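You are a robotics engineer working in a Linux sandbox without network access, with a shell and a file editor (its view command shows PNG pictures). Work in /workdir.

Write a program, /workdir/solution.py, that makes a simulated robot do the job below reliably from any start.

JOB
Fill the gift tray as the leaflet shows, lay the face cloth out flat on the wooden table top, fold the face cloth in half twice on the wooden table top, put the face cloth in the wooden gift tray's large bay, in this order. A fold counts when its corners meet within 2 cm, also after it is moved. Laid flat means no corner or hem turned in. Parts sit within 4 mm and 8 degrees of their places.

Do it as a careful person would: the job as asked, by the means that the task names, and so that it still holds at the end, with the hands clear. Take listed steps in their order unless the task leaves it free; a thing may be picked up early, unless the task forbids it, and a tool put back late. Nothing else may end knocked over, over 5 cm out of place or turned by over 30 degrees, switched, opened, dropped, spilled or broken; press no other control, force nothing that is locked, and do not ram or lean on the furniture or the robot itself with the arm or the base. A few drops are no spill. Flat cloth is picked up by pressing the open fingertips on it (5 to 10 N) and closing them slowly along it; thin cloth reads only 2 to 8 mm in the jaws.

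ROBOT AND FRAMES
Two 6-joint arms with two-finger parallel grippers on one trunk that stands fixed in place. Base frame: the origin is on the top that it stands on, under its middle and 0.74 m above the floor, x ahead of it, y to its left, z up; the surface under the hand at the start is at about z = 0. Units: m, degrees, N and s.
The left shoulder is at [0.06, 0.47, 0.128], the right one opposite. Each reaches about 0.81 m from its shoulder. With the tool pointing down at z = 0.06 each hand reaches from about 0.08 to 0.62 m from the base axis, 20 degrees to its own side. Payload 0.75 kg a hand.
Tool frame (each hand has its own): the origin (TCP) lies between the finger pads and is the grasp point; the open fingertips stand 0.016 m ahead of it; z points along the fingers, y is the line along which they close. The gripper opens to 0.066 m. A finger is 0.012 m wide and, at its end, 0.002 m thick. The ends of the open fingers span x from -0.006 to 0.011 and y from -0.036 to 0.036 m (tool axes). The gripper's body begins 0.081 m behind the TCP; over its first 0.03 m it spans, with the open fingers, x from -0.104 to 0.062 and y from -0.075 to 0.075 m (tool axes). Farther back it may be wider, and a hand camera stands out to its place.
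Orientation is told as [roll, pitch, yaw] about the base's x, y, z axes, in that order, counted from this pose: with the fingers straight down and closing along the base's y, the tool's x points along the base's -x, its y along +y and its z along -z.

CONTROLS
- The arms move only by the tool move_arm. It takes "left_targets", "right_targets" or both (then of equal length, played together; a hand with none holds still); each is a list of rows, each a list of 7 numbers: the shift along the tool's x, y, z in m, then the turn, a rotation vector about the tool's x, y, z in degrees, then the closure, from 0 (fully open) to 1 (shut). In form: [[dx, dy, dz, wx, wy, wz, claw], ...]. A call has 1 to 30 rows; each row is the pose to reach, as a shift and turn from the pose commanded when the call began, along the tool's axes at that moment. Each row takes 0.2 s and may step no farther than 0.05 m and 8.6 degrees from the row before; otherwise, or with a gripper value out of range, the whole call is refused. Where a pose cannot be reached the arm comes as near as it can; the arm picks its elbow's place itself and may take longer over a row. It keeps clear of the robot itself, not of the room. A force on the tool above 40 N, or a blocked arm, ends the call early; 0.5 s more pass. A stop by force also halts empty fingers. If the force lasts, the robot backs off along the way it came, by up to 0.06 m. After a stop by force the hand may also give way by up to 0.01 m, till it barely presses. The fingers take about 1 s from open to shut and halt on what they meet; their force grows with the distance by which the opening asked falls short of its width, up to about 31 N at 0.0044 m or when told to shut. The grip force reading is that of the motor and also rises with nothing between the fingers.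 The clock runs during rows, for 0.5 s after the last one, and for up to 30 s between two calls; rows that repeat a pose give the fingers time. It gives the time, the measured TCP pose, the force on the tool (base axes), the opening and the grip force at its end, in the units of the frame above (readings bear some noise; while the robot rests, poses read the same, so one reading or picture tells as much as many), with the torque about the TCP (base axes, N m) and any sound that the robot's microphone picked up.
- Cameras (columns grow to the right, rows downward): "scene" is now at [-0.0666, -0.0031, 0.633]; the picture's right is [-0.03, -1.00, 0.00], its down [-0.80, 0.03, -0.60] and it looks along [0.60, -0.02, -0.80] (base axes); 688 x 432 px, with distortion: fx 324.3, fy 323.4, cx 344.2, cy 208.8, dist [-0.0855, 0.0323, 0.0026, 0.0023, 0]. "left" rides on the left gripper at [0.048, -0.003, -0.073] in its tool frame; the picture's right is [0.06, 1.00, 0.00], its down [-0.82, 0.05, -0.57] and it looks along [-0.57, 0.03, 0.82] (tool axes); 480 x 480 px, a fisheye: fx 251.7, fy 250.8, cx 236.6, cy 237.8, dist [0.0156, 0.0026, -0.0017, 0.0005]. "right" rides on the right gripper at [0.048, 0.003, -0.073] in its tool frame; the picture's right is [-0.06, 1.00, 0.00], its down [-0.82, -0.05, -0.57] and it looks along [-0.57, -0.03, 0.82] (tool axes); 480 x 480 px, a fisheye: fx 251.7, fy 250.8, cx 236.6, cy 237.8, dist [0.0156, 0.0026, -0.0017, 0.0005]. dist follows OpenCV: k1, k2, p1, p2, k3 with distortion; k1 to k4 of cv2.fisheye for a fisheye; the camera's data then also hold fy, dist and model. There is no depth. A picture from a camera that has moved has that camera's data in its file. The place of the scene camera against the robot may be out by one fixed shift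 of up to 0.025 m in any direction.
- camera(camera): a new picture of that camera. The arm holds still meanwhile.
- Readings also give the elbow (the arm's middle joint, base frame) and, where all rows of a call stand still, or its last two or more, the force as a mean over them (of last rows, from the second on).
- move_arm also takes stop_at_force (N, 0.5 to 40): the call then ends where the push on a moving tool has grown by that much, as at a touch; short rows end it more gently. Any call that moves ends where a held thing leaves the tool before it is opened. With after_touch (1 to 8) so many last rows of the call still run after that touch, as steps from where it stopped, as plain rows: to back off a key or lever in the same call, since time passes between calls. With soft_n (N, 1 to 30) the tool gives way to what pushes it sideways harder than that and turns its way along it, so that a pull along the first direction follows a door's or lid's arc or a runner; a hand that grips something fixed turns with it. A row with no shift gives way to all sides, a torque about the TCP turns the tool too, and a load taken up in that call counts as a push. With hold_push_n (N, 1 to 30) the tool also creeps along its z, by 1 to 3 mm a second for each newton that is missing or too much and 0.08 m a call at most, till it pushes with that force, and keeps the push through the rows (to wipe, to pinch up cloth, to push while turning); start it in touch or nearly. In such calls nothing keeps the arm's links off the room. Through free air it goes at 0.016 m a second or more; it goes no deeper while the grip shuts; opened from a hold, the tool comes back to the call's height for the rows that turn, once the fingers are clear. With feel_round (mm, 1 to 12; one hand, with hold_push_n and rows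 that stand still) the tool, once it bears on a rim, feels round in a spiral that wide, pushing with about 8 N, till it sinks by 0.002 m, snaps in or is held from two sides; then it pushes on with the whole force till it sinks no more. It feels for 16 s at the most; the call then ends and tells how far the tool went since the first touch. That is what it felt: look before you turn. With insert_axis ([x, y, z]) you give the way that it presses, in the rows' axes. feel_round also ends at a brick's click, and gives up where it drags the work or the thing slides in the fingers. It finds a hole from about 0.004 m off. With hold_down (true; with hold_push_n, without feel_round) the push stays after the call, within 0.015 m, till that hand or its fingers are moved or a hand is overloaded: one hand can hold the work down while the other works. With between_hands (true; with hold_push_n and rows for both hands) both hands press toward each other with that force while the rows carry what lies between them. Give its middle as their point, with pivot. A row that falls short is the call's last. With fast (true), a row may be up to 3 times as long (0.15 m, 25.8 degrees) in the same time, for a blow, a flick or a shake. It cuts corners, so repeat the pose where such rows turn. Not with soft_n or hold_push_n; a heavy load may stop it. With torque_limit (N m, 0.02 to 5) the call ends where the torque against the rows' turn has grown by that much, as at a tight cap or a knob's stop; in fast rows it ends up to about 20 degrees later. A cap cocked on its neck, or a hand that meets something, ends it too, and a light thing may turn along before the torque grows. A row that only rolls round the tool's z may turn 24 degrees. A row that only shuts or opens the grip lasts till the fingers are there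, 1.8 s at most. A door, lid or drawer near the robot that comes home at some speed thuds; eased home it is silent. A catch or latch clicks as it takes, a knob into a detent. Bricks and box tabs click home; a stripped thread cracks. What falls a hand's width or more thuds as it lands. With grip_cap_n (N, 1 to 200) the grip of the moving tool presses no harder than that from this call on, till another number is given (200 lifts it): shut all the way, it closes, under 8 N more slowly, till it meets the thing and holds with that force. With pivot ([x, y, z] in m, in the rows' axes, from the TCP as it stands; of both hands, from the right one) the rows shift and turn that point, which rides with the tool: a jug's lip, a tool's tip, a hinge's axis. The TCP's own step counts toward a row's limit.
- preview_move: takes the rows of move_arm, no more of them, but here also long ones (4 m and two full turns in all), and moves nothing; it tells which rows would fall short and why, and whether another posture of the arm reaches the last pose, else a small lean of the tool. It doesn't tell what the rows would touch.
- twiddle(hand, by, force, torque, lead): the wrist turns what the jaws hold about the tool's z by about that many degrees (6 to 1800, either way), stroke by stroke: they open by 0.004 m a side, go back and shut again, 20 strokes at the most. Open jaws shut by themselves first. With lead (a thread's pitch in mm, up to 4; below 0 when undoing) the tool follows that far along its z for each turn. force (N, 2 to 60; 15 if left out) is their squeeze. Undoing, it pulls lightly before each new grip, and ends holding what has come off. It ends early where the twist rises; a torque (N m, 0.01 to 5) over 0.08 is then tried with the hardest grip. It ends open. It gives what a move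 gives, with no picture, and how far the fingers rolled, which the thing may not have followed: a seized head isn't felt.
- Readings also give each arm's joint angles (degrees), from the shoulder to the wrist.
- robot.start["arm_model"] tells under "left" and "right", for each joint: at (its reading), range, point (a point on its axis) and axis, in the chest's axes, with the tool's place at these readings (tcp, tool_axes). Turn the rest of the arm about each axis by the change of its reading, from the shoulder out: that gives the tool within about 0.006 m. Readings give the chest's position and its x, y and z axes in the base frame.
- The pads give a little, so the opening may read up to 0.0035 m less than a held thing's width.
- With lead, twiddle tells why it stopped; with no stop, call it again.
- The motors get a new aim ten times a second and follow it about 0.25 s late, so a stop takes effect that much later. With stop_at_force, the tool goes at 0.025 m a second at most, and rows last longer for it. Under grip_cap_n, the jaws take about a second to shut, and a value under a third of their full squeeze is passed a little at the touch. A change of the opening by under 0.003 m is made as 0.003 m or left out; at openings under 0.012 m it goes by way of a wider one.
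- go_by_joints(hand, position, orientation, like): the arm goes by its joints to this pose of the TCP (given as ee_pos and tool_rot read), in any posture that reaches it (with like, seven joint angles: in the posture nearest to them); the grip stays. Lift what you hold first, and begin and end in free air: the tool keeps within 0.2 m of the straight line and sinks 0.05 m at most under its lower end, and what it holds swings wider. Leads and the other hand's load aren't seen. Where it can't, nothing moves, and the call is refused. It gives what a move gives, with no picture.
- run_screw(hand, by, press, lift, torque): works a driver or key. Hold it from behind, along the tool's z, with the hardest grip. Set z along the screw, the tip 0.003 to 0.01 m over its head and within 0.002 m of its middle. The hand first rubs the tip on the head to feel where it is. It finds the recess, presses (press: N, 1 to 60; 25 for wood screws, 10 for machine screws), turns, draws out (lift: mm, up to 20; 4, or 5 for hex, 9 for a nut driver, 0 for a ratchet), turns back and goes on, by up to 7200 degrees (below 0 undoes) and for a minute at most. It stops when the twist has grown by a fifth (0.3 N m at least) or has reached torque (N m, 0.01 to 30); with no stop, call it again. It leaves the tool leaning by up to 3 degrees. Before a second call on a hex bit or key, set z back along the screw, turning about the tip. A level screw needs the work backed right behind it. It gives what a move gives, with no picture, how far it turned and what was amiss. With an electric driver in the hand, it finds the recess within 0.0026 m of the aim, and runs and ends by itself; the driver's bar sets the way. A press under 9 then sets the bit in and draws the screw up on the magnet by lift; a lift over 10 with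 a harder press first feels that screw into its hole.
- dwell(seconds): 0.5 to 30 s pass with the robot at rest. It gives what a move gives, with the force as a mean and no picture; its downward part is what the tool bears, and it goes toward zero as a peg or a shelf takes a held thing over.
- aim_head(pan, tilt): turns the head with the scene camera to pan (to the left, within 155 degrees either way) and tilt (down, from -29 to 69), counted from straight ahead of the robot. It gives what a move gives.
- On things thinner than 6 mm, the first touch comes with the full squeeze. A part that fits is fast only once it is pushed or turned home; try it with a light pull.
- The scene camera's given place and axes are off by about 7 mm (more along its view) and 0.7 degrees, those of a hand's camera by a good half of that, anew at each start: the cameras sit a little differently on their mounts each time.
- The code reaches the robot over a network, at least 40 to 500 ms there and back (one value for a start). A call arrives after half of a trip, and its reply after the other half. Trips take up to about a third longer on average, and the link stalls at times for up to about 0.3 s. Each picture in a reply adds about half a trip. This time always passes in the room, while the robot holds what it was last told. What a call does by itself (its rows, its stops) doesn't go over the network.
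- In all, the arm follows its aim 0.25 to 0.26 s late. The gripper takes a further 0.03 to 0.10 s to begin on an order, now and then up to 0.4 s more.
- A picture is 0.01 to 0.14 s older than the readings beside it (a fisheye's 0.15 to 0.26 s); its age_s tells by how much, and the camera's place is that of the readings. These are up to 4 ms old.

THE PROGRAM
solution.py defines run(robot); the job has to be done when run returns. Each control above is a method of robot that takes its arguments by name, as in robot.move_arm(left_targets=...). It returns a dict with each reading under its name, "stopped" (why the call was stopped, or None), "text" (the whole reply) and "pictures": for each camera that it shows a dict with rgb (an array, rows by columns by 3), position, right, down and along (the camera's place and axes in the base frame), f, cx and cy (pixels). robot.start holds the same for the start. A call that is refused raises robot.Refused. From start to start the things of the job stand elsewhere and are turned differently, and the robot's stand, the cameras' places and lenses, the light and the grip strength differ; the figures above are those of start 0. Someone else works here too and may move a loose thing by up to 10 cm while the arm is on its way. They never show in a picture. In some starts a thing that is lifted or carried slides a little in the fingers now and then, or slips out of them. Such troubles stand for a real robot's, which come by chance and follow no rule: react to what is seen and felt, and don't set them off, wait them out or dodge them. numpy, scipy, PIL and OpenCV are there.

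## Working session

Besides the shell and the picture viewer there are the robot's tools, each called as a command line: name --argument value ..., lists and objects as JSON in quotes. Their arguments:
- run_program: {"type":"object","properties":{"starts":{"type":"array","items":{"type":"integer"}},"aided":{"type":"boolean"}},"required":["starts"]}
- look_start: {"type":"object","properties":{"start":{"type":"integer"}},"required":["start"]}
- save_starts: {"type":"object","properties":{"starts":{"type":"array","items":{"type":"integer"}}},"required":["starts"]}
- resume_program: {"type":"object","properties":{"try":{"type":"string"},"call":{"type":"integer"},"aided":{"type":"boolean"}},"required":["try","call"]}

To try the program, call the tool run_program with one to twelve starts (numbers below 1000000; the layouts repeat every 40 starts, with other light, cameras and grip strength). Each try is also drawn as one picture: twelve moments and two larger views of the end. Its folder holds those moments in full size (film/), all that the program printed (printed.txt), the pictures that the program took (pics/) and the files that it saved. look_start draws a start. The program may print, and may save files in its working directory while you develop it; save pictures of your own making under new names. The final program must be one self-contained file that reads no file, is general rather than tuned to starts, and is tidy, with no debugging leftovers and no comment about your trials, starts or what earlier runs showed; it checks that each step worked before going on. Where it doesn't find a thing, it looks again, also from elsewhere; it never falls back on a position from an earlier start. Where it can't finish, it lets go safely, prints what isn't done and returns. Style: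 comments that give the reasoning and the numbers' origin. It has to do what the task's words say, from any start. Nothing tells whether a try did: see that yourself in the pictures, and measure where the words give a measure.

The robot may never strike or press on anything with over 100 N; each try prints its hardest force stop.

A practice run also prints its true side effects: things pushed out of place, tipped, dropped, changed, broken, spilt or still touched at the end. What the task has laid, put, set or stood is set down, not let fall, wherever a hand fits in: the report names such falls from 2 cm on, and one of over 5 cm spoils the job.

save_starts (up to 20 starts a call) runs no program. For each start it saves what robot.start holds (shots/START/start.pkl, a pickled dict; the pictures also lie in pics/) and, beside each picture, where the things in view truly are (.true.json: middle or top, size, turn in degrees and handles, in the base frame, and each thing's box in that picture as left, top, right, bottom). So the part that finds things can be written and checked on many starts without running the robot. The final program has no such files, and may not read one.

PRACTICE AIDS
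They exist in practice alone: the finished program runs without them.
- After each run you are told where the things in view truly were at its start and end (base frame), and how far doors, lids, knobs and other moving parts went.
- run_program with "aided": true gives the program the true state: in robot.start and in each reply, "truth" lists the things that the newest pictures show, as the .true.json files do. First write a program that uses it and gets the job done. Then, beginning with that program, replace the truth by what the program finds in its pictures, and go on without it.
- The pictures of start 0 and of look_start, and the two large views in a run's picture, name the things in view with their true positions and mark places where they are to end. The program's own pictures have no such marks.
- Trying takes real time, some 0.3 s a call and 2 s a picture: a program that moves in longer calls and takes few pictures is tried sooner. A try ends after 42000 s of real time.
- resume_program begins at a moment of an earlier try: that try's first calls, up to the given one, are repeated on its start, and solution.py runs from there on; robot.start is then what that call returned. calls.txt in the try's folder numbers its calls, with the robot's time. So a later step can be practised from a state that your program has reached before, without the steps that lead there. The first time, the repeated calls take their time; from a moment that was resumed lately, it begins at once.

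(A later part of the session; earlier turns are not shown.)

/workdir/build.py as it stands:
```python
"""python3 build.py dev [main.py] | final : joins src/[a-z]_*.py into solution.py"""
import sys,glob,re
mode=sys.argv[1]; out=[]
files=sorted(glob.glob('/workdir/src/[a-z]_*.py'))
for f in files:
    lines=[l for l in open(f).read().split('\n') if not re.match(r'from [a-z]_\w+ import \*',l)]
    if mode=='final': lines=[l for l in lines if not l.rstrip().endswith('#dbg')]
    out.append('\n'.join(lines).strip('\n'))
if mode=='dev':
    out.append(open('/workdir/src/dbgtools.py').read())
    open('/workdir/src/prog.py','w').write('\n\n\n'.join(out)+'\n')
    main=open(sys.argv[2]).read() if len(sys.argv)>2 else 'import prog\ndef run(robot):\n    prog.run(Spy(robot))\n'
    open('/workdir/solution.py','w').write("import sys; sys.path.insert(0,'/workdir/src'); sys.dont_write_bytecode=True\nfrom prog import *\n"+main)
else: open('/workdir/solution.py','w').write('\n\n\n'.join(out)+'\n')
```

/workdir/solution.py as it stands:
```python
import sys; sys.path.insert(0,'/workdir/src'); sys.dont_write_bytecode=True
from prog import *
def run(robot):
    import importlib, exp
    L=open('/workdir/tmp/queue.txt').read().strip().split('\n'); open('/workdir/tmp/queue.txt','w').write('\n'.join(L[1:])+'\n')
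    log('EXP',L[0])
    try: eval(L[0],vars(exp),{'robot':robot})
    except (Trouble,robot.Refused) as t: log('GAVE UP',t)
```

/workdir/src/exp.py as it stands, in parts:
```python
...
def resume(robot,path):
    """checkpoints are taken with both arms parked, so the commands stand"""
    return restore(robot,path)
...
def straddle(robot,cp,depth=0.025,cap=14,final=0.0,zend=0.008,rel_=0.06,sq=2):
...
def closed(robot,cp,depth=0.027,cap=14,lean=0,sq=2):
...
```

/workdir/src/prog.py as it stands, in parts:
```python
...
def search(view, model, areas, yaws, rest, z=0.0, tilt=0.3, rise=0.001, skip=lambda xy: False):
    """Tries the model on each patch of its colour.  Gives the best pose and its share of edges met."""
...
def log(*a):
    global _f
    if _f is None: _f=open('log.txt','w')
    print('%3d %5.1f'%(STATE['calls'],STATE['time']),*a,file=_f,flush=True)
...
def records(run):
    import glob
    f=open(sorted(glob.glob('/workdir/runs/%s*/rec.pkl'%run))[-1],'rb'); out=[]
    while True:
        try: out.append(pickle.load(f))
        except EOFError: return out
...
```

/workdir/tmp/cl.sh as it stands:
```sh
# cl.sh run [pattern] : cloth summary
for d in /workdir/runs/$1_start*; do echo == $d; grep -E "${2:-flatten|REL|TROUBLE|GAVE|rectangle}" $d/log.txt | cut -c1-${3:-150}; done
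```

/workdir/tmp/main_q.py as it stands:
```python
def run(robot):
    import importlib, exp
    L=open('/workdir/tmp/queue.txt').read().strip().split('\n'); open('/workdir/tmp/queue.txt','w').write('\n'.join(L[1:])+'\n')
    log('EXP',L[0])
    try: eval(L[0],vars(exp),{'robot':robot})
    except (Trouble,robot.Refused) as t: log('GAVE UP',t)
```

```bash
cd /workdir && python3 - <<'E'
import sys; sys.path.insert(0,'src')
from prog import *
r=records('038_start12')
for n,k,rep in r[::-1]:
    if rep.get('truth'):
        for t in rep['truth']: print(t)
        break
E
sh tmp/cl.sh 038 'REL (laid2|step2|hang|stowed|end|step1)' 130 | head -120; ls runs/038_start12 | head -30
```

```text
{'name': 'wooden gift tray', 'centre': [0.316, 0.44, 0.018], 'size': [0.3, 0.21, 0.036], 'yaw': -90.0, 'tilt': 0, 'foot_top_z': [0.0, 0.036]}
{'name': 'slatted soap dish', 'centre': [0.486, 0.535, 0.024], 'size': [0.056, 0.086, 0.032], 'yaw': -90.0, 'tilt': 0, 'foot_top_z': [0.008, 0.04]}
{'name': 'blossom bath soap', 'centre': [0.487, 0.47, 0.021], 'size': [0.043, 0.071, 0.026], 'yaw': 89.0, 'tilt': 0, 'foot_top_z': [0.008, 0.034]}
{'name': 'hand balm tin', 'centre': [0.466, 0.306, 0.023], 'size': [0.047, 0.047, 0.034], 'yaw': -118.0, 'tilt': 18, 'foot_top_z': [-0.003, 0.049]}
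{'name': 'face cloth', 'centre': [0.29, 0.509, 0.024], 'corners': [[0.347, 0.581, 0.013], [0.224, 0.582, 0.038], [0.22, 0.458, 0.021], [0.354, 0.436, 0.03]], 'top_z': 0.049, 'own_corners': [[0.22, 0.574, 0.033], [0.224, 0.582, 0.038], [0.225, 0.581, 0.025], [0.235, 0.575, 0.009]], 'lies_open': 0.23}
{'name': 'wooden table top', 'top': [0.346, 0.12, 0.0], 'size': [1.32, 0.78], 'yaw': -90.0}
{'name': "wooden gift tray's large bay", 'top': [0.316, 0.487, 0.006], 'size': [0.192, 0.196], 'yaw': -90.0}
{'name': 'gift board', 'centre': [0.486, 0.45, 0.004], 'size': [0.27, 0.1, 0.008], 'yaw': -90.0, 'tilt': 0, 'foot_top_z': [0.0, 0.008]}
{'name': 'bath gift leaflet', 'centre': [0.647, 0.534, 0.133], 'size': [0.42, 0.193, 0.265], 'yaw': -89.0, 'tilt': 0, 'foot_top_z': [0.0, 0.265]}
== /workdir/runs/038_start1
136 200.4 REL step1 [[-13, -298, 0], [-1, -290, 17], [2, 7, 16]] [179.0 86.0 3.0] max 305 top 0.024 0.52
152 221.5 REL laid2 [[-1, -87, 25], [11, -80, 31], [-1, 7, 13]] [179.0 68.0 3.0] max 94 top 0.051 0.26
157 229.6 REL step2 [[-7, 6, 18], [6, 18, 9], [-1, 7, 5]] [183.0 66.0 3.0] max 19 top 0.042 0.27
166 243.5 REL step2 [[-7, 6, 18], [6, 18, 9], [-1, 7, 5]] [183.0 66.0 3.0] max 19 top 0.042 0.27
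175 257.1 REL step2 [[-7, 6, 18], [6, 18, 9], [-1, 7, 5]] [183.0 66.0 3.0] max 19 top 0.042 0.27
184 270.9 REL step2 [[-7, 6, 18], [6, 18, 9], [-1, 7, 5]] [183.0 66.0 3.0] max 19 top 0.042 0.27
193 284.8 REL step2 [[-7, 6, 18], [6, 18, 9], [-1, 7, 5]] [183.0 66.0 3.0] max 19 top 0.042 0.27
202 298.5 REL step2 [[-7, 6, 18], [6, 18, 9], [-1, 7, 5]] [183.0 66.0 3.0] max 19 top 0.042 0.27
== /workdir/runs/038_start12
136 220.5 REL step1 [[4, -299, 0], [4, -283, 18], [3, 8, 16]] [180.0 86.0 3.0] max 307 top 0.024 0.51
150 242.8 REL laid2 [[7, -86, 24], [4, -73, 34], [2, 8, 15]] [181.0 70.0 3.0] max 94 top 0.047 0.27
155 251.9 REL step2 [[2, 2, 21], [-1, 10, 13], [0, 9, 6]] [180.0 63.0 3.0] max 10 top 0.042 0.27
167 277.7 REL hang [[-4, -10, 21], [3, -6, 26], [-5, 4, 12]] [355.0 450.0 268.0] max 14 top 0.302 0.15
172 290.8 REL stowed [[-14, -4, 32], [-7, 7, 34], [-6, 9, 22]] [243.0 569.0 9.0] max 15 top 0.055 0.23
182 307.5 REL end [[-15, -1, 24], [-11, 7, 29], [-10, 6, 16]] [235.0 575.0 9.0] max 15 top 0.049 0.23
== /workdir/runs/038_start2
137 221.8 REL step1 [[6, -302, 0], [-7, -284, 11], [1, 10, 14]] [178.0 83.0 3.0] max 312 top 0.024 0.52
155 247.0 REL laid2 [[13, -80, 24], [-1, -66, 29], [-1, 10, 11]] [175.0 63.0 3.0] max 91 top 0.058 0.26
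160 256.0 REL step2 [[15, 6, 19], [-1, 14, 14], [-1, 10, 5]] [176.0 59.0 3.0] max 18 top 0.046 0.27
173 281.1 REL hang [[5, -13, 37], [-8, -1, 19], [-10, -1, 14]] [355.0 345.0 270.0] max 19 top 0.31 0.15
178 293.2 REL stowed [[10, 9, 40], [-10, 15, 27], [-12, 11, 17]] [244.0 458.0 11.0] max 22 top 0.052 0.23
185 306.8 REL end [[14, 17, 36], [-4, 18, 25], [-9, 16, 13]] [234.0 463.0 9.0] max 23 top 0.05 0.23
== /workdir/runs/038_start20
130 197.9 REL step1 [[-5, -300, 0], [-8, -286, 18], [4, 8, 16]] [180.0 92.0 3.0] max 308 top 0.024 0.51
146 218.7 REL laid2 [[5, -80, 24], [1, -69, 35], [3, 8, 14]] [181.0 75.0 3.0] max 88 top 0.048 0.27
151 227.1 REL step2 [[10, 4, 21], [5, 12, 12], [2, 8, 6]] [183.0 69.0 3.0] max 13 top 0.041 0.26
164 250.4 REL hang [[1, -3, 37], [0, 8, 21], [-1, 7, 15]] [349.0 410.0 267.0] max 11 top 0.312 0.15
169 261.6 REL stowed [[-6, 10, 32], [-6, 15, 22], [-9, 10, 16]] [234.0 528.0 11.0] max 16 top 0.049 0.23
176 274.0 REL end [[-17, 7, 22], [-17, 11, 12], [-17, 7, 5]] [234.0 540.0 9.0] max 20 top 0.049 0.24
== /workdir/runs/038_start25
139 262.8 REL step1 [[5, -301, 0], [-3, -289, 9], [2, 4, 15]] [172.0 84.0 3.0] max 305 top 0.024 0.52
156 292.7 REL laid2 [[12, -81, 25], [5, -76, 36], [1, 5, 14]] [171.0 66.0 3.0] max 87 top 0.06 0.26
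161 303.1 REL step2 [[6, -61, 40], [1, 16, 10], [-1, 4, 8]] [170.0 60.0 3.0] max 77 top 0.05 0.27
172 330.0 REL hang [[20, -46, 53], [-8, 4, 23], [-5, 2, 12]] [364.0 395.0 265.0] max 57 top 0.318 0.14
177 347.6 REL stowed [[-13, -12, 39], [-17, 11, 20], [-15, 2, 12]] [252.0 513.0 9.0] max 23 top 0.048 0.24
186 365.0 REL end [[-7, -10, 43], [-9, 0, 10], [-11, -5, 8]] [231.0 531.0 13.0] max 12 top 0.056 0.23
== /workdir/runs/038_start3
135 193.0 REL step1 [[3, -297, 0], [5, -285, 11], [3, 12, 15]] [173.0 79.0 3.0] max 309 top 0.023 0.52
148 211.0 REL laid2 [[1, -78, 23], [8, -68, 37], [2, 12, 13]] [173.0 61.0 3.0] max 90 top 0.044 0.27
153 219.3 REL step2 [[1, 6, 21], [5, 14, 13], [1, 13, 7]] [174.0 57.0 3.0] max 15 top 0.039 0.27
167 244.4 REL hang [[-8, -7, 17], [3, 2, 23], [1, 5, 18]] [349.0 449.0 271.0] max 15 top 0.303 0.16
172 256.4 REL stowed [[-10, 4, 22], [1, 12, 18], [-3, 12, 12]] [239.0 567.0 9.0] max 14 top 0.042 0.26
179 267.3 REL end [[-9, -1, 43], [9, 9, 35], [0, 0, 16]] [220.0 581.0 16.0] max 21 top 0.059 0.24
== /workdir/runs/038_start33
133 220.9 REL step1 [[0, -300, 0], [5, -285, 21], [3, 12, 15]] [172.0 84.0 3.0] max 312 top 0.024 0.51
151 246.4 REL laid2 [[4, -84, 24], [5, -69, 36], [2, 12, 11]] [172.0 67.0 3.0] max 96 top 0.045 0.27
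156 255.1 REL step2 [[0, 5, 20], [4, 13, 11], [1, 12, 5]] [171.0 61.0 3.0] max 14 top 0.042 0.27
166 277.4 REL hang [[-8, -10, 15], [1, 2, 21], [-4, 2, 18]] [356.0 349.0 266.0] max 15 top 0.299 0.16
171 289.1 REL stowed [[-13, 6, 18], [-3, 16, 15], [-5, 13, 10]] [241.0 464.0 9.0] max 16 top 0.045 0.24
178 300.9 REL end [[-5, -4, 18], [0, 3, 26], [-2, 2, 15]] [229.0 479.0 9.0] max 9 top 0.053 0.23
== /workdir/runs/038_start36
141 238.1 REL step1 [[6, -301, 0], [4, -285, 19], [4, 9, 14]] [183.0 90.0 3.0] max 310 top 0.024 0.53
160 265.5 REL laid2 [[13, -85, 26], [5, -70, 39], [3, 9, 13]] [183.0 73.0 3.0] max 95 top 0.048 0.26
165 274.6 REL step2 [[5, 10, 19], [2, 19, 11], [1, 9, 5]] [183.0 68.0 3.0] max 19 top 0.043 0.28
180 307.3 REL hang [[-6, -2, 31], [-3, 8, 14], [-9, 3, 10]] [357.0 446.0 273.0] max 10 top 0.311 0.16
185 319.4 REL stowed [[-14, 5, 21], [-11, 14, 14], [-9, 8, 8]] [246.0 564.0 9.0] max 18 top 0.043 0.25
194 335.1 REL end [[-11, 4, 22], [-10, 7, 7], [-9, 6, 1]] [231.0 574.0 9.0] max 12 top 0.042 0.25
== /workdir/runs/038_start4
189 291.0 REL step1 [[-5, -301, 0], [-1, -293, 17], [6, 2, 18]] [176.0 93.0 3.0] max 303 top 0.024 0.51
205 312.1 REL laid2 [[2, -86, 25], [6, -77, 35], [4, 1, 14]] [176.0 79.0 3.0] max 87 top 0.047 0.27
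210 320.5 REL step2 [[0, -72, 43], [4, 10, 11], [2, 1, 6]] [177.0 73.0 3.0] max 82 top 0.052 0.27
220 342.1 REL hang [[5, 13, 14], [-57, -9, 265], [-57, -10, 259]] [412.0 455.0 25.0] max 66 top 0.294 0.12
225 353.6 REL stowed [[38, -6, -7], [-150, 96, 12], [-148, 94, 7]] [386.0 476.0 10.0] max 214 top 0.056 0.35
232 366.4 REL end [[68, -37, -7], [-136, 74, 5], [-136, 73, -1]] [356.0 507.0 10.0] max 232 top 0.055 0.36
== /workdir/runs/038_start7
107 165.1 REL step1 [[21, -299, 0], [12, -290, 11], [1, 3, 15]] [176.0 84.0 3.0] max 303 top 0.025 0.52
123 187.7 REL laid2 [[15, -83, 24], [10, -77, 32], [0, 4, 14]] [176.0 67.0 3.0] max 88 top 0.045 0.26
128 196.5 REL step2 [[4, 5, 18], [0, 18, 12], [-2, 3, 6]] [177.0 63.0 3.0] max 18 top 0.042 0.27
138 222.9 REL hang [[34, 7, 238], [27, 16, 226], [34, 16, 215]] [321.0 450.0 54.0] max 38 top 0.304 0.14
143 234.7 REL stowed [[-30, 87, 22], [-33, 97, 13], [-15, 99, 1]] [261.0 487.0 9.0] max 102 top 0.049 0.26
150 246.3 REL end [[-26, 86, 33], [-23, 88, 9], [-10, 89, 0]] [241.0 510.0 9.0] max 91 top 0.048 0.26
calls.txt
cp_cal.pkl
cp_step0.pkl
cp_step1.pkl
cp_step2.pkl
cp_stowed.pkl
film
film.png
k008_mount.jpg
k025_mount.jpg
k035_cal0.jpg
k035_cal1.jpg
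k035_cal2.jpg
k035_cal3.jpg
k035_cal4.jpg
k035_cal5.jpg
k035_cal6.jpg
k035_cal7.jpg
k035_cal8.jpg
k039_over.jpg
k042_right.jpg
k052_pinched0.jpg
k059_over.jpg
k062_right.jpg
k072_pinched0.jpg
k079_over.jpg
k082_left.jpg
k083_right.jpg
k106_over.jpg
k107_over.jpg
```

```bash
cd /workdir && for s in 1 2 7 25 12; do echo == $s; awk '/CHECKPOINT step0/{p=1} /CHECKPOINT step1/{p=0} p' runs/038_start$s/log.txt | grep -vE '^ *[0-9]+ +[0-9.]+ +[lr] ' | grep -vE 'see over|rectangle|CHECK' | cut -c1-210 | tail -18; done
```

```text
== 1
110 164.5   see left area 0.0086 c2[1.1 0.7] | true [[158, -213, 5], [448, -219, 3], [459, 82, 3], [161, 81, 3]] 1.0
110 164.5 corner left [460.1 82.7] from guess [-3.0 -4.2] 92 0.4
111 164.5   see right area 0.0092 c1[2.0 3.0] | true [[158, -213, 5], [448, -219, 3], [459, 82, 3], [161, 81, 3]] 1.0
111 164.5 corner right [450.0 -216.0] from guess [-1.8 -7.1] 84 0.9
118 172.2 landed left [4.9 -2.8 4.7] [4.3, -3.9, 10.6]
118 172.2 landed right [3.4 1.9 3.3] [-0.3, 0.2, 14.6]
119 181.2 pinched left w 0.0049 [448.0 54.6 4.4] 10.3
119 181.2 pinched right w 0.0047 [436.8 -188.3 3.2] 11.7
124 186.7   see left area 0.0068 c3[1.3 1.1] | true [[167, -213, 4], [272, -194, 93], [280, 88, 83], [180, 85, 3]] 0.54
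124 186.7 corner left [181.3 86.1] from guess [11.5 -5.0] 89 0.8
125 186.7   see right area 0.0089 c0[3.4 2.3] | true [[167, -213, 4], [272, -194, 93], [280, 88, 83], [180, 85, 3]] 0.54
125 186.7 corner right [170.4 -210.7] from guess [6.9 -6.9] 80 0.7
129 191.4 fold1 held [-24.6 29.1] end err [-0.5 -0.3 -0.5]
129 191.4 fold1 held [24.0 31.0] end err [-0.5 -0.5 -0.2]
130 191.4 REL laid1 [[-9, -300, 0], [26, -282, 21], [38, 5, 10]] [179.0 86.0 3.0] max 309 top 0.027 0.5
136 200.4 REL step1 [[-13, -298, 0], [-1, -290, 17], [2, 7, 16]] [179.0 86.0 3.0] max 305 top 0.024 0.52
== 2
112 187.8   see left area 0.0087 c2[2.3 2.3] | true [[156, -202, 4], [454, -218, 3], [460, 84, 3], [164, 89, 3]] 1.0
112 187.8 corner left [462.3 86.3] from guess [-4.5 0.0] 93 0.3
113 187.8   see right area 0.0089 c1[2.3 3.5] | true [[156, -202, 4], [454, -218, 3], [460, 84, 3], [164, 89, 3]] 1.0
113 187.8 corner right [456.3 -214.5] from guess [-3.7 -6.0] 84 0.9
119 196.1 landed left [1.5 -3.1 4.1] [1.3, -1.8, 7.7]
119 196.1 landed right [5.3 2.5 4.5] [-2.4, -2.4, 11.9]
120 199.8 pinched left w 0.0055 [445.6 57.9 3.4] 9.7
120 199.8 pinched right w 0.0051 [446.3 -187.3 4.0] 10.8
125 206.0   see left area 0.0080 c3[1.2 -0.8] | true [[176, -213, 3], [280, -187, 78], [284, 93, 85], [176, 87, 3]] 0.54
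125 206.0 corner left [177.2 86.2] from guess [-0.6 -7.1] 88 1.1
126 206.0   see right area 0.0087 c0[2.5 0.9] | true [[176, -213, 3], [280, -187, 78], [284, 93, 85], [176, 87, 3]] 0.54
126 206.0 corner right [178.5 -212.1] from guess [11.8 -18.5] 77 0.5
130 211.8 fold1 held [-25.0 32.6] end err [-0.7 -0.1 -0.5]
130 211.8 fold1 held [24.6 28.8] end err [0.6 -0.9 -1.2]
131 211.8 REL laid1 [[7, -302, 0], [41, -281, 8], [38, 10, 10]] [176.0 84.0 3.0] max 314 top 0.024 0.47
137 221.8 REL step1 [[6, -302, 0], [-7, -284, 11], [1, 10, 14]] [178.0 83.0 3.0] max 312 top 0.024 0.52
== 7
 82 131.8   see left area 0.0091 c2[3.1 -6.2] | true [[177, -214, 4], [473, -190, 3], [457, 111, 3], [159, 81, 3]] 1.0
 82 131.8 corner left [460.1 104.8] from guess [-2.3 -2.2] 91 0.7
 83 131.8   see right area 0.0090 c1[0.7 -5.2] | true [[177, -214, 4], [473, -190, 3], [457, 111, 3], [159, 81, 3]] 1.0
 83 131.8 corner right [473.7 -195.2] from guess [-1.2 -6.2] 84 0.9
 90 140.7 landed left [2.3 -1.9 3.7] [1.8, -2.6, 11.2]
 90 140.7 landed right [1.9 2.8 5.0] [2.2, 1.7, 12.1]
 91 145.3 pinched left w 0.0049 [445.9 76.7 3.2] 12.0
 91 145.3 pinched right w 0.0040 [458.0 -167.7 4.8] 10.9
 96 151.2   see left area 0.0065 c2[-2.0 -3.3] c3[5.2 -4.0] | true [[193, -215, 4], [296, -183, 91], [278, 99, 85], [175, 85, 3]] 0.52
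 96 151.2 corner left [180.2 81.0] from guess [9.0 -7.2] 93 1.4
 97 151.2   see right area 0.0089 c0[-1.0 -4.4] | true [[193, -215, 4], [296, -183, 91], [278, 99, 85], [175, 85, 3]] 0.52
 97 151.2 corner right [192.0 -219.4] from guess [9.6 -11.0] 74 0.8
100 155.6 fold1 held [-24.0 31.9] end err [-0.1 -0.3 -0.3]
100 155.6 fold1 held [24.7 32.1] end err [-0.9 0.5 -0.8]
101 155.6 REL laid1 [[24, -300, 0], [53, -280, 16], [35, 5, 11]] [178.0 85.0 3.0] max 305 top 0.029 0.49
107 165.1 REL step1 [[21, -299, 0], [12, -290, 11], [1, 3, 15]] [176.0 84.0 3.0] max 303 top 0.025 0.52
== 25
113 219.6   see left area 0.0085 c2[2.7 -1.9] | true [[163, -208, 4], [452, -207, 3], [454, 95, 3], [156, 83, 3]] 1.0
113 219.6 corner left [456.7 93.1] from guess [-3.6 -4.0] 90 0.9
114 219.6   see right area 0.0092 c1[1.3 -0.2] | true [[163, -208, 4], [452, -207, 3], [454, 95, 3], [156, 83, 3]] 1.0
114 219.6 corner right [453.3 -207.2] from guess [-3.5 -7.1] 85 0.8
121 231.8 landed left [1.5 -2.6 3.8] [4.3, -3.9, 11.3]
121 231.8 landed right [4.0 0.3 2.8] [0.1, 0.2, 12.9]
122 236.1 pinched left w 0.0049 [439.8 64.0 3.8] 11.3
122 236.1 pinched right w 0.0050 [440.1 -182.4 2.6] 10.8
127 243.5   see left area 0.0076 c3[5.7 0.4] | true [[171, -213, 3], [272, -185, 87], [276, 91, 86], [169, 88, 3]] 0.53
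127 243.5 corner left [174.7 88.4] from guess [7.5 -2.6] 88 0.9
128 243.5   see right area 0.0101 c0[1.3 -1.4] | true [[171, -213, 3], [272, -185, 87], [276, 91, 86], [169, 88, 3]] 0.53
128 243.5 corner right [172.3 -214.4] from guess [6.1 -18.4] 73 1.3
132 251.2 fold1 held [-24.6 32.7] end err [0.1 -0.6 -0.7]
132 251.2 fold1 held [22.3 30.1] end err [-1.6 0.5 -0.5]
133 251.2 REL laid1 [[2, -301, 0], [26, -287, 21], [39, 6, 10]] [174.0 87.0 3.0] max 309 top 0.025 0.47
139 262.8 REL step1 [[5, -301, 0], [-3, -289, 9], [2, 4, 15]] [172.0 84.0 3.0] max 305 top 0.024 0.52
== 12
110 176.0   see left area 0.0094 c2[-4.9 -4.5] | true [[171, -212, 3], [463, -211, 3], [466, 91, 3], [166, 86, 4]] 1.0
110 176.0 corner left [461.1 86.5] from guess [-3.4 -2.0] 92 0.5
111 176.0   see right area 0.0085 c1[-7.8 -2.3] | true [[171, -212, 3], [463, -211, 3], [466, 91, 3], [166, 86, 4]] 1.0
111 176.0 corner right [455.2 -213.3] from guess [-3.6 -7.8] 85 0.8
118 185.3 landed left [1.9 -3.7 4.7] [0.2, -1.0, 9.4]
118 185.3 landed right [4.3 2.5 5.3] [0.2, 0.2, 11.1]
119 198.6 pinched left w 0.0050 [446.0 58.2 3.9] 12.7
119 198.6 pinched right w 0.0046 [444.2 -185.9 5.2] 11.2
124 204.8   see left area 0.0082 c3[-4.4 -3.5] | true [[185, -213, 3], [286, -191, 84], [291, 94, 85], [182, 87, 4]] 0.53
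124 204.8 corner left [177.6 83.5] from guess [5.7 -8.4] 89 0.8
125 204.8   see right area 0.0081 c0[-8.3 -1.9] | true [[185, -213, 3], [286, -191, 84], [291, 94, 85], [182, 87, 4]] 0.53
125 204.8 corner right [176.7 -214.9] from guess [7.5 -10.8] 78 1.2
129 210.4 fold1 held [-25.7 32.2] end err [-0.9 0.7 -1.1]
129 210.4 fold1 held [24.5 30.0] end err [-0.1 -0.3 0.1]
130 210.4 REL laid1 [[3, -301, 0], [38, -286, 11], [40, 6, 11]] [182.0 87.0 3.0] max 309 top 0.025 0.48
136 220.5 REL step1 [[4, -299, 0], [4, -283, 18], [3, 8, 16]] [180.0 86.0 3.0] max 307 top 0.024 0.51
```

```bash
cd /workdir && cat tmp/kk.py tmp/pp.py; ls runs/038_start2 | tr '\n' ' '; python3 - <<'E'
import cv2,numpy as np,glob
rows=[]
for s,names in ((1,None),(2,None),(7,None)):
    fs=sorted(glob.glob('/workdir/runs/038_start%d/k*.jpg'%s))
    import re
    L=open('/workdir/runs/038_start%d/log.txt'%s).read().split('\n')
    a=[int(l.split()[0]) for l in L if 'CHECKPOINT step0' in l][-1]; b=[int(l.split()[0]) for l in L if 'CHECKPOINT step1' in l][0]
    fs=[f for f in fs if a<=int(re.search(r'k(\d+)_',f).group(1))<=b]
    print(fs)
    ims=[cv2.resize(cv2.imread(f),(400,400)) for f in fs if 'left' not in f]
    rows.append(np.hstack(ims[:4]))
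cv2.imwrite('/workdir/tmp/m.png',np.vstack(rows))
E
```

```text
import sys,glob,cv2,numpy as np,os
# kk.py run pattern[,pattern] maxcols H : one row per start, pictures in time order
rows=[]; H=int(sys.argv[4]); n=int(sys.argv[3])
for run in sorted(glob.glob(f'/workdir/runs/{sys.argv[1]}*')):
    fs=sorted({f for p in sys.argv[2].split(',') for f in glob.glob(f'{run}/k*{p}.jpg')}); skip=int(sys.argv[5]) if len(sys.argv)>5 else 0; ims=[]
    for f in fs[skip:][:n]:
        im=cv2.imread(f); h,w=im.shape[:2]
        if w!=h: im=im[:int(h*.9),int(w*.3):int(w*.3+h*.9)]
        im=cv2.resize(im,(H,H),interpolation=cv2.INTER_AREA); cv2.putText(im,run.split('start')[-1]+' '+os.path.basename(f)[1:-4],(4,14),0,.45,(0,255,255),1); ims.append(im)
    rows.append(np.hstack(ims+[np.zeros((H,H,3),np.uint8)]*(n-len(ims))))
cv2.imwrite('/workdir/tmp/m.png',np.vstack(rows))
import sys,glob,cv2,numpy as np,os
sys.path.insert(0,'/workdir/src')
from prog import *
# pp.py cols H run:call[,call] ... : raw pictures by call number
cols,H=int(sys.argv[1]),int(sys.argv[2]); ims=[]
for spec in sys.argv[3:]:
    run,calls=spec.split(':'); R=records(run+'/../'+run if False else run) if False else None
    f=open('/workdir/runs/%s/rec.pkl'%run,'rb'); R=[]
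    while True:
        try: R.append(pickle.load(f))
        except EOFError: break
    for c in calls.split(','):
        c=int(c); c=min((i for i in range(1,len(R)) if R[i][0]=='camera'),key=lambda i:abs(i-c))
        (name,p),=[(n,p) for n,p in R[c][2]['pictures'].items() if n==R[c][1]['camera']]
        im=np.asarray(p['rgb'],np.uint8)[:,:,::-1].copy(); v=View(p)
        if name=='scene':
            m=cv2.morphologyEx(balance(v).mask(is_purple),cv2.MORPH_OPEN,np.ones((3,3))); ys,xs=np.nonzero(m); x,y=int(np.median(xs)),int(np.median(ys)); r=110
            im=cv2.copyMakeBorder(im,r,r,r,r,0)[y:y+2*r,x:x+2*r]
        else: im=cv2.rotate(im,cv2.ROTATE_180)[::-1,::-1].copy()
        im=cv2.resize(im,(H,H),interpolation=cv2.INTER_CUBIC); cv2.putText(im,'%s %d %s'%(run[-7:].split('t')[-1],c,name),(4,16),0,.55,(0,255,255),2); ims.append(im)
while len(ims)%cols: ims.append(np.zeros_like(ims[0]))
cv2.imwrite('/workdir/tmp/m.png',np.vstack([np.hstack(ims[i:i+cols]) for i in range(0,len(ims),cols)]))
calls.txt cp_cal.pkl cp_step0.pkl cp_step1.pkl cp_step2.pkl cp_stowed.pkl film film.png k008_mount.jpg k025_mount.jpg k035_cal0.jpg k035_cal1.jpg k035_cal2.jpg k035_cal3.jpg k035_cal4.jpg k035_cal5.jpg k035_cal6.jpg k035_cal7.jpg k035_cal8.jpg k039_over.jpg k042_right.jpg k048_pinched0.jpg k055_over.jpg k058_left.jpg k059_right.jpg k082_over.jpg k085_left.jpg k086_right.jpg k108_over.jpg k109_over.jpg k112_left.jpg k113_right.jpg k125_left.jpg k126_right.jpg k137_over.jpg k140_right.jpg k151_right.jpg k160_over.jpg k163_left.jpg k185_over.jpg log.txt pics printed.txt rec.pkl solution.py ['/workdir/runs/038_start1/k107_over.jpg', '/workdir/runs/038_start1/k110_left.jpg', '/workdir/runs/038_start1/k111_right.jpg', '/workdir/runs/038_start1/k124_left.jpg', '/workdir/runs/038_start1/k125_right.jpg',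 '/workdir/runs/038_start1/k136_over.jpg']
['/workdir/runs/038_start2/k109_over.jpg', '/workdir/runs/038_start2/k112_left.jpg', '/workdir/runs/038_start2/k113_right.jpg', '/workdir/runs/038_start2/k125_left.jpg', '/workdir/runs/038_start2/k126_right.jpg', '/workdir/runs/038_start2/k137_over.jpg']
['/workdir/runs/038_start7/k079_over.jpg', '/workdir/runs/038_start7/k082_left.jpg', '/workdir/runs/038_start7/k083_right.jpg', '/workdir/runs/038_start7/k096_left.jpg', '/workdir/runs/038_start7/k097_right.jpg', '/workdir/runs/038_start7/k107_over.jpg']
```

View /workdir/tmp/m.png

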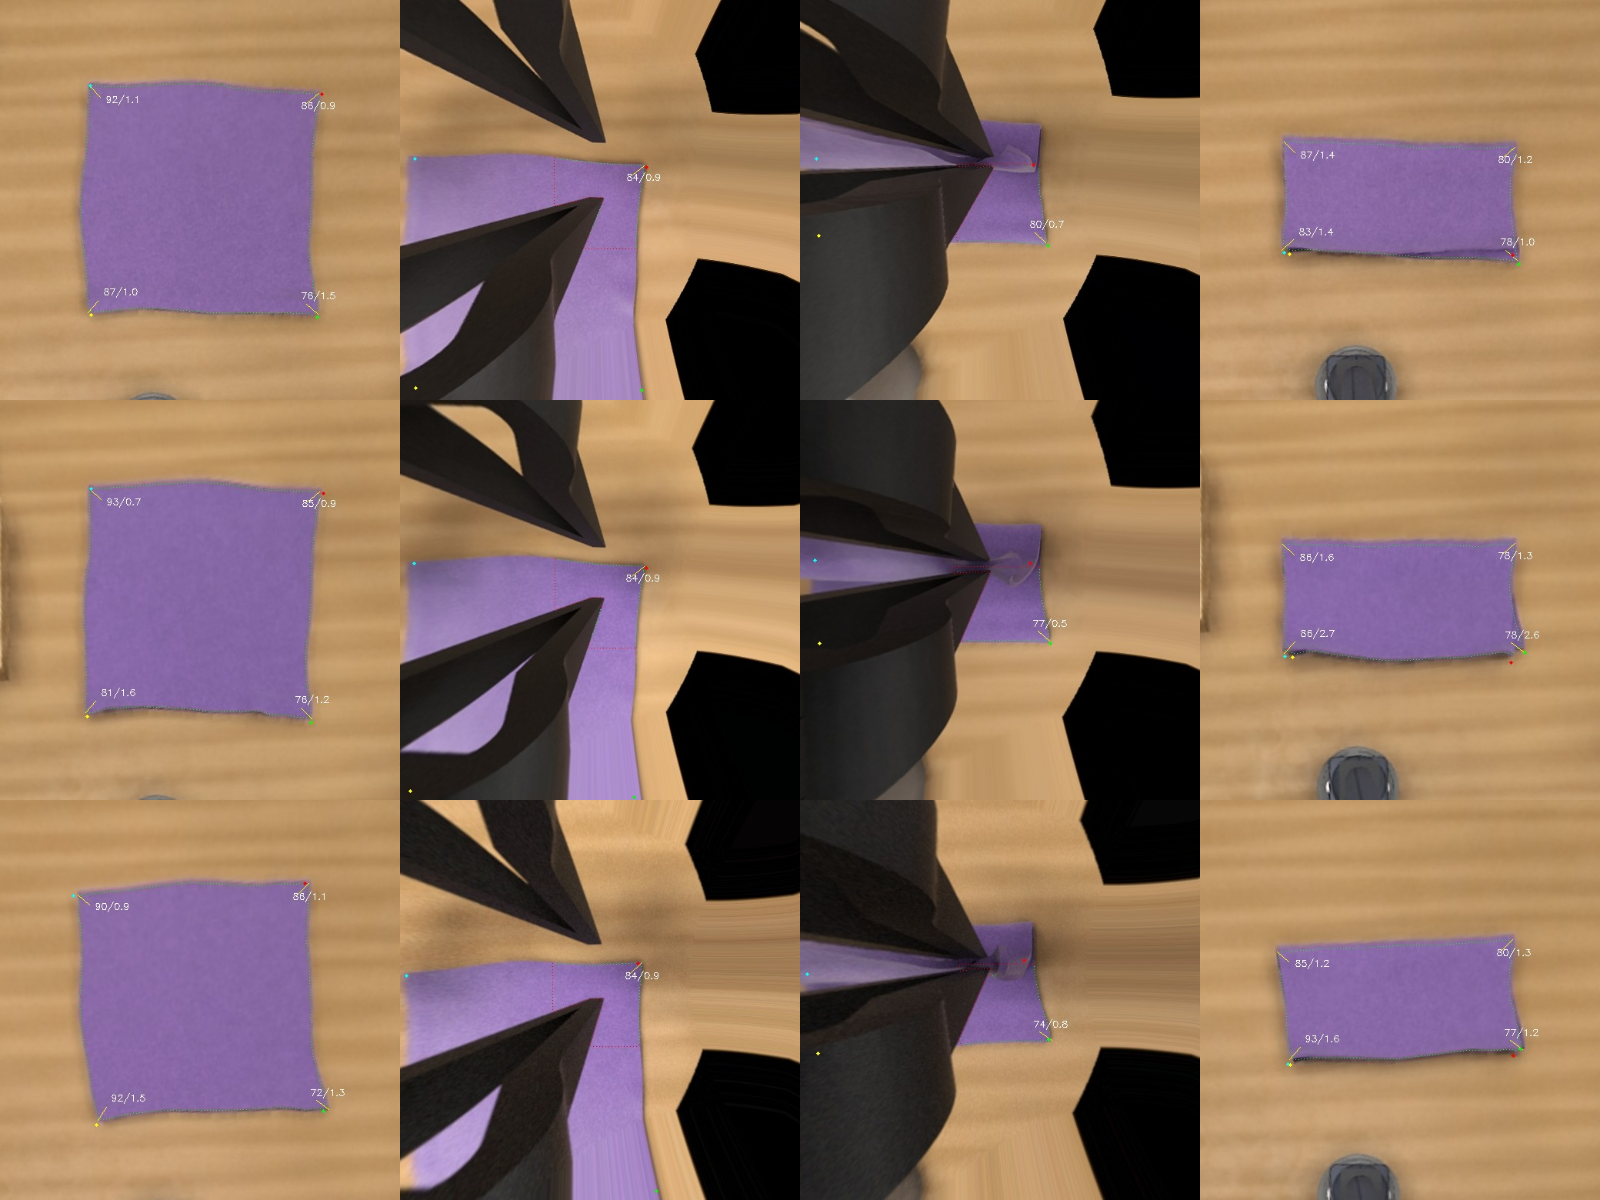

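```bash
cd /workdir && python3 tmp/pp.py 4 400 038_start12:158,167,172,182 038_start3:156,167,172,179 038_start33:159,166,171,178
```

```text
(no output)
```

View /workdir/tmp/m.png

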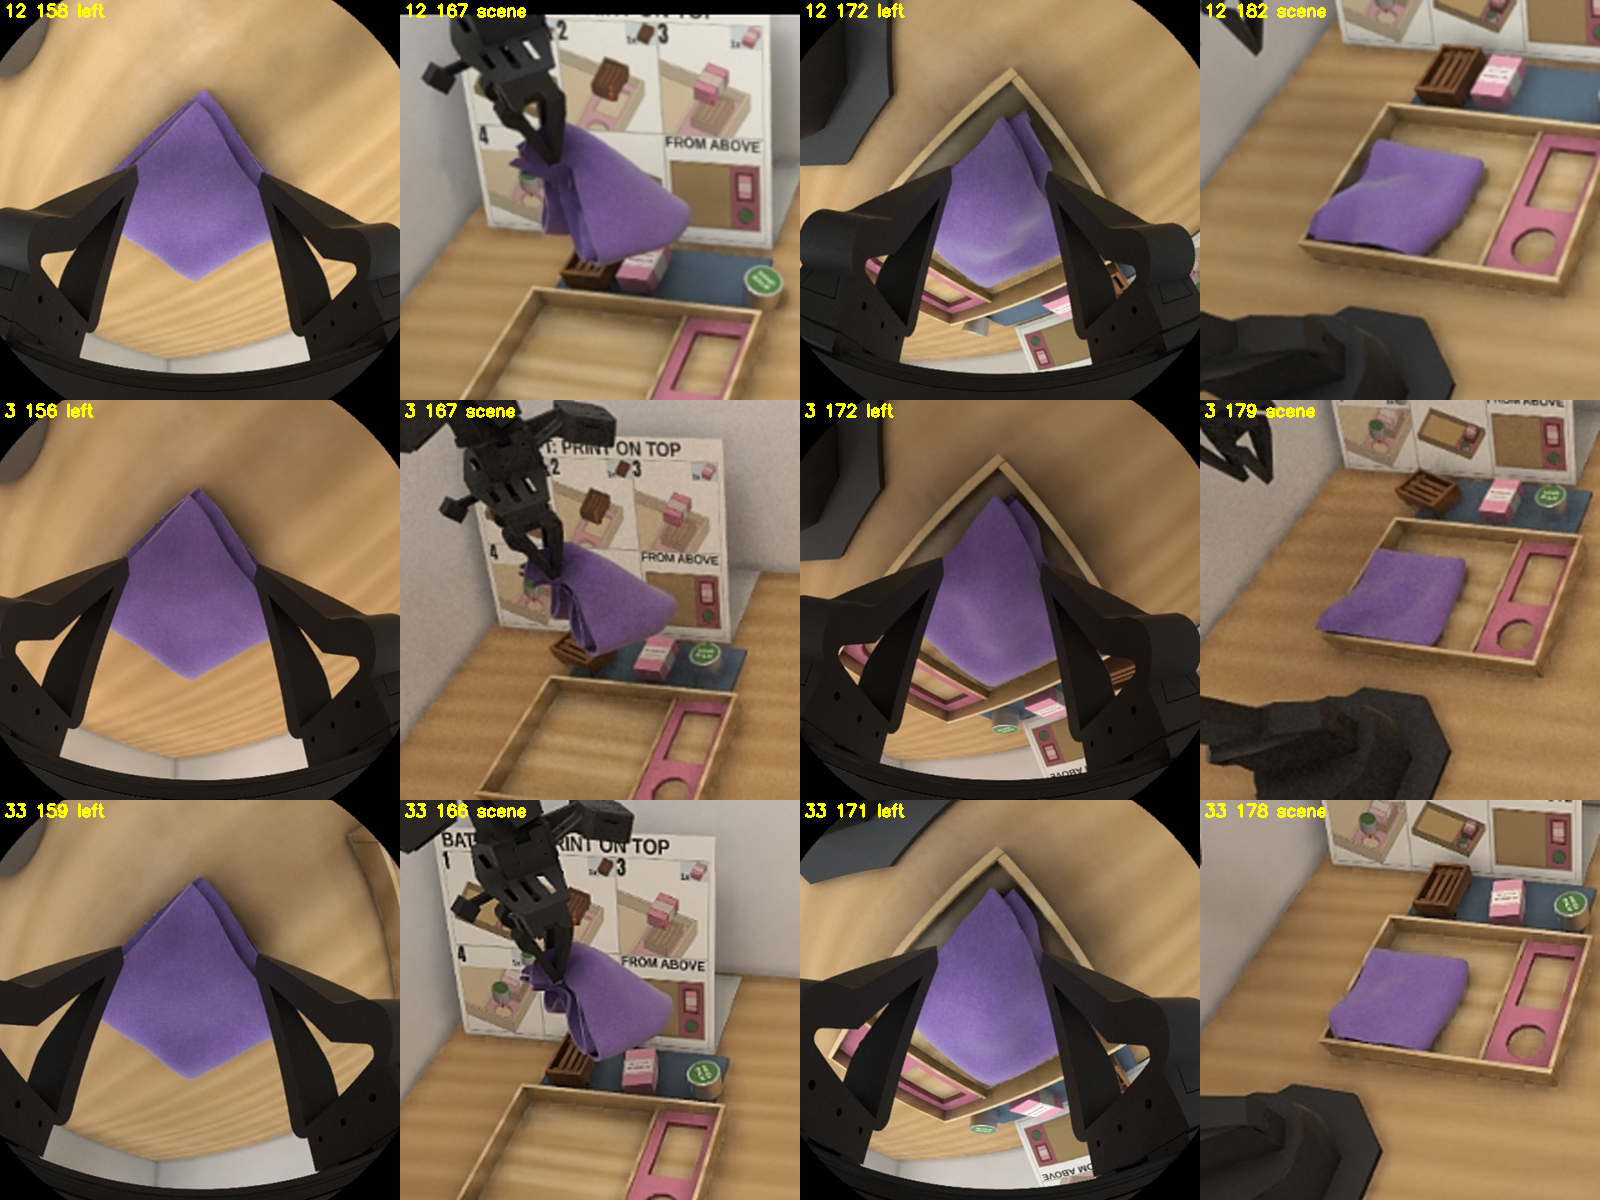

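```bash
cd /workdir && cat > tmp/queue.txt <<'E'
R(resume(robot,'038_start12/cp_step2.pkl')[0],'start')
R(resume(robot,'038_start3/cp_step2.pkl')[0],'start')
R(resume(robot,'038_start33/cp_step2.pkl')[0],'start')
E
python3 build.py dev tmp/main_q.py; cat tmp/q.sh; for s in 12 3 33; do grep CHECKPOINT runs/038_start$s/log.txt | tail -2; done; sed -n 150,157p runs/038_start12/calls.txt | cut -c1-200
```

```text
# q.sh from to : REL lines of experiment runs
for n in $(seq -f %03g $1 ${2:-$1}); do for d in /workdir/runs/${n}_*; do echo == $n; grep -E "${3:-EXP|REL|GAVE|landed|pinched [lr]|gaps}" $d/log.txt | cut -c11-125 | sed 's/REL //; s/\], \[/|/g; s/, /,/g'; done; done
155 251.9 CHECKPOINT step2
172 290.8 CHECKPOINT stowed
153 219.3 CHECKPOINT step2
172 256.4 CHECKPOINT stowed
156 255.1 CHECKPOINT step2
171 289.1 CHECKPOINT stowed
150 243.1 s camera
151 245.2 s move_arm
152 246.7 s move_arm
153 250.9 s move_arm
154 251.9 s go_by_joints
155 252.2 s camera
156 256.4 s move_arm
157 257.6 s dwell
```

resume_program --try "038_start12" --call 155 --aided true

```text
start 12: the program ran to its end; ended at 247 s after 1 calls; force stops 0; side effects: none; picture: runs/041_start12/film.png
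truly, at the start (base frame, m): wooden gift tray middle [0.316, 0.44, 0.018], turned -90.0 degrees; slatted soap dish middle [0.486, 0.535, 0.024], turned -90.0 degrees; blossom bath soap middle [0.487, 0.47, 0.021], turned 89.0 degrees; hand balm tin middle [0.466, 0.306, 0.023], turned -118.0 degrees; face cloth middle [0.471, -0.358, 0.007], its own corners [[0.455, -0.408, 0.008], [0.614, -0.511, 0.024], [0.387, -0.327, 0.008], [0.363, -0.189, 0.003]], 62% lying open; wooden table top top [0.346, 0.12, 0.0], turned -90.0 degrees; wooden gift tray's large bay top [0.316, 0.487, 0.006], turned -90.0 degrees; gift board middle [0.486, 0.45, 0.004], turned -90.0 degrees; bath gift leaflet middle [0.647, 0.534, 0.133], turned -89.0 degrees
truly, at the end (base frame, m): wooden gift tray middle [0.316, 0.44, 0.018], turned -90.0 degrees; slatted soap dish middle [0.486, 0.535, 0.024], turned -90.0 degrees; blossom bath soap middle [0.487, 0.47, 0.021], turned 89.0 degrees; hand balm tin middle [0.466, 0.306, 0.023], turned -118.0 degrees; face cloth middle [0.252, 0.002, 0.012], its own corners [[0.183, 0.069, 0.024], [0.179, 0.081, 0.015], [0.183, 0.077, 0.009], [0.184, 0.067, 0.003]], 28% lying open; wooden table top top [0.346, 0.12, 0.0], turned -90.0 degrees; wooden gift tray's large bay top [0.316, 0.487, 0.006], turned -90.0 degrees; microwave door middle [0.346, -0.804, 0.311], turned to 0.0 degrees (shut 0.0, open 100.0); gift board middle [0.486, 0.45, 0.004], turned -90.0 degrees; bath gift leaflet middle [0.647, 0.534, 0.133], turned -89.0 degrees
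truly, parts that move: microwave door turns from 0 (shut) to 100 (open) degrees: 0 at the start, 0 to 0 on the way, 0 at the end; top left sink unit drawer slides from 0 (shut) to 475 (open) mm: 0 at the start, 0 to 0 on the way, 0 at the end
```

resume_program --try "038_start3" --call 153 --aided true

```text
start 3: the program ran to its end; ended at 220 s after 1 calls; force stops 0; side effects: none; picture: runs/042_start3/film.png
truly, at the start (base frame, m): wooden gift tray middle [0.316, 0.44, 0.018], turned -90.0 degrees; slatted soap dish middle [0.485, 0.568, 0.024], turned -19.0 degrees; blossom bath soap middle [0.486, 0.445, 0.021], turned -90.0 degrees; hand balm tin middle [0.486, 0.36, 0.025], turned -90.0 degrees; face cloth middle [0.404, -0.328, 0.007], its own corners [[0.391, -0.378, 0.008], [0.556, -0.472, 0.024], [0.319, -0.301, 0.008], [0.287, -0.164, 0.003]], 62% lying open; wooden table top top [0.346, 0.12, 0.0], turned -90.0 degrees; wooden gift tray's large bay top [0.316, 0.487, 0.006], turned -90.0 degrees; gift board middle [0.486, 0.45, 0.004], turned -90.0 degrees
truly, at the end (base frame, m): wooden gift tray middle [0.316, 0.44, 0.018], turned -90.0 degrees; slatted soap dish middle [0.485, 0.568, 0.024], turned -19.0 degrees; blossom bath soap middle [0.486, 0.445, 0.021], turned -90.0 degrees; hand balm tin middle [0.486, 0.36, 0.025], turned -90.0 degrees; face cloth middle [0.246, -0.005, 0.013], its own corners [[0.175, 0.063, 0.024], [0.179, 0.071, 0.016], [0.175, 0.07, 0.01], [0.174, 0.057, 0.003]], 27% lying open; wooden table top top [0.346, 0.12, 0.0], turned -90.0 degrees; wooden gift tray's large bay top [0.316, 0.487, 0.006], turned -90.0 degrees; microwave door middle [0.346, -0.804, 0.311], turned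 to 0.0 degrees (shut 0.0, open 100.0); gift board middle [0.486, 0.45, 0.004], turned -90.0 degrees; bath gift leaflet middle [0.642, 0.558, 0.133], turned -89.0 degrees; top left sink unit drawer middle [0.375, -0.891, 0.047], slid to 0.0 (shut 0.0, open 0.475)
truly, parts that move: microwave door turns from 0 (shut) to 100 (open) degrees: 0 at the start, 0 to 0 on the way, 0 at the end; top left sink unit drawer slides from 0 (shut) to 475 (open) mm: 0 at the start, 0 to 0 on the way, 0 at the end
```

```bash
cd /workdir; sh tmp/q.sh 41 42
```

```text
== 041
EXP R(resume(robot,'038_start12/cp_step2.pkl')[0],'start')
start [[-1,2,21|-5,14,12|-1,10,6]] [184.0 67.0 3.0] max 15 top 0.041 0.28
== 042
EXP R(resume(robot,'038_start3/cp_step2.pkl')[0],'start')
start [[1,6,21|5,14,13|1,13,7]] [174.0 57.0 3.0] max 15 top 0.039 0.27
```

```bash
cd /workdir && cat > tmp/queue.txt <<'E'
straddle(robot,'038_start3/cp_step2.pkl')
closed(robot,'038_start3/cp_step2.pkl')
straddle(robot,'038_start12/cp_step2.pkl')
closed(robot,'038_start12/cp_step2.pkl')
E
```

```text
(no output)
```

resume_program --try "038_start3" --call 153 --aided true

```text
start 3: the program ran to its end; ended at 274 s after 33 calls; force stops 0; side effects: none; picture: runs/043_start3/film.png
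truly, at the start (base frame, m): wooden gift tray middle [0.316, 0.44, 0.018], turned -90.0 degrees; slatted soap dish middle [0.485, 0.568, 0.024], turned -19.0 degrees; blossom bath soap middle [0.486, 0.445, 0.021], turned -90.0 degrees; hand balm tin middle [0.486, 0.36, 0.025], turned -90.0 degrees; face cloth middle [0.404, -0.328, 0.007], its own corners [[0.391, -0.378, 0.008], [0.556, -0.472, 0.024], [0.319, -0.301, 0.008], [0.287, -0.164, 0.003]], 62% lying open; wooden table top top [0.346, 0.12, 0.0], turned -90.0 degrees; wooden gift tray's large bay top [0.316, 0.487, 0.006], turned -90.0 degrees; gift board middle [0.486, 0.45, 0.004], turned -90.0 degrees
truly, at the end (base frame, m): wooden gift tray middle [0.311, 0.448, 0.018], turned -90.0 degrees; slatted soap dish middle [0.485, 0.568, 0.024], turned -19.0 degrees; blossom bath soap middle [0.486, 0.445, 0.021], turned -90.0 degrees; hand balm tin middle [0.486, 0.36, 0.025], turned -90.0 degrees; face cloth middle [0.295, 0.514, 0.022], its own corners [[0.211, 0.57, 0.039], [0.224, 0.587, 0.028], [0.224, 0.588, 0.023], [0.232, 0.58, 0.011]], 26% lying open; wooden table top top [0.346, 0.12, 0.0], turned -90.0 degrees; wooden gift tray's large bay top [0.311, 0.495, 0.006], turned -90.0 degrees; microwave door middle [0.346, -0.804, 0.311], turned to 0.0 degrees (shut 0.0, open 100.0); gift board middle [0.486, 0.45, 0.004], turned -90.0 degrees; bath gift leaflet middle [0.642, 0.558, 0.133], turned -89.0 degrees; top left sink unit drawer middle [0.375, -0.891, 0.047], slid to 0.0 (shut 0.0, open 0.475)
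truly, parts that move: microwave door turns from 0 (shut) to 100 (open) degrees: 0 at the start, 0 to 0 on the way, 0 at the end; microwave turntable turns from 0 (shut) to 90 (open) degrees: 0 at the start, 0 to 0 on the way, 0 at the end; top left sink unit drawer slides from 0 (shut) to 475 (open) mm: 0 at the start, 0 to 0 on the way, 0 at the end
```

resume_program --try "038_start3" --call 153 --aided true

```text
start 3: the program ran to its end; ended at 295 s after 49 calls; force stops 0; side effects: none; picture: runs/044_start3/film.png
truly, at the start (base frame, m): wooden gift tray middle [0.316, 0.44, 0.018], turned -90.0 degrees; slatted soap dish middle [0.485, 0.568, 0.024], turned -19.0 degrees; blossom bath soap middle [0.486, 0.445, 0.021], turned -90.0 degrees; hand balm tin middle [0.486, 0.36, 0.025], turned -90.0 degrees; face cloth middle [0.404, -0.328, 0.007], its own corners [[0.391, -0.378, 0.008], [0.556, -0.472, 0.024], [0.319, -0.301, 0.008], [0.287, -0.164, 0.003]], 62% lying open; wooden table top top [0.346, 0.12, 0.0], turned -90.0 degrees; wooden gift tray's large bay top [0.316, 0.487, 0.006], turned -90.0 degrees; gift board middle [0.486, 0.45, 0.004], turned -90.0 degrees
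truly, at the end (base frame, m): wooden gift tray middle [0.316, 0.44, 0.018], turned -90.0 degrees; slatted soap dish middle [0.485, 0.568, 0.024], turned -19.0 degrees; blossom bath soap middle [0.486, 0.445, 0.021], turned -90.0 degrees; hand balm tin middle [0.486, 0.36, 0.025], turned -90.0 degrees; face cloth middle [0.291, 0.518, 0.021], its own corners [[0.218, 0.582, 0.05], [0.232, 0.586, 0.042], [0.231, 0.581, 0.019], [0.23, 0.581, 0.012]], 23% lying open; wooden table top top [0.346, 0.12, 0.0], turned -90.0 degrees; wooden gift tray's large bay top [0.316, 0.487, 0.006], turned -90.0 degrees; microwave door middle [0.346, -0.804, 0.311], turned to 0.0 degrees (shut 0.0, open 100.0); gift board middle [0.486, 0.45, 0.004], turned -90.0 degrees; microwave turntable middle [0.511, -0.812, 0.219], turned to 0.0 degrees (shut 0.0, open 90.0); bath gift leaflet middle [0.642, 0.558, 0.133], turned -89.0 degrees; top left sink unit drawer middle [0.375, -0.891, 0.047], slid to 0.0 (shut 0.0, open 0.475)
truly, parts that move: microwave door turns from 0 (shut) to 100 (open) degrees: 0 at the start, 0 to 0 on the way, 0 at the end; microwave turntable turns from 0 (shut) to 90 (open) degrees: 0 at the start, 0 to 0 on the way, 0 at the end; top left sink unit drawer slides from 0 (shut) to 475 (open) mm: 0 at the start, 0 to 0 on the way, 0 at the end
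```

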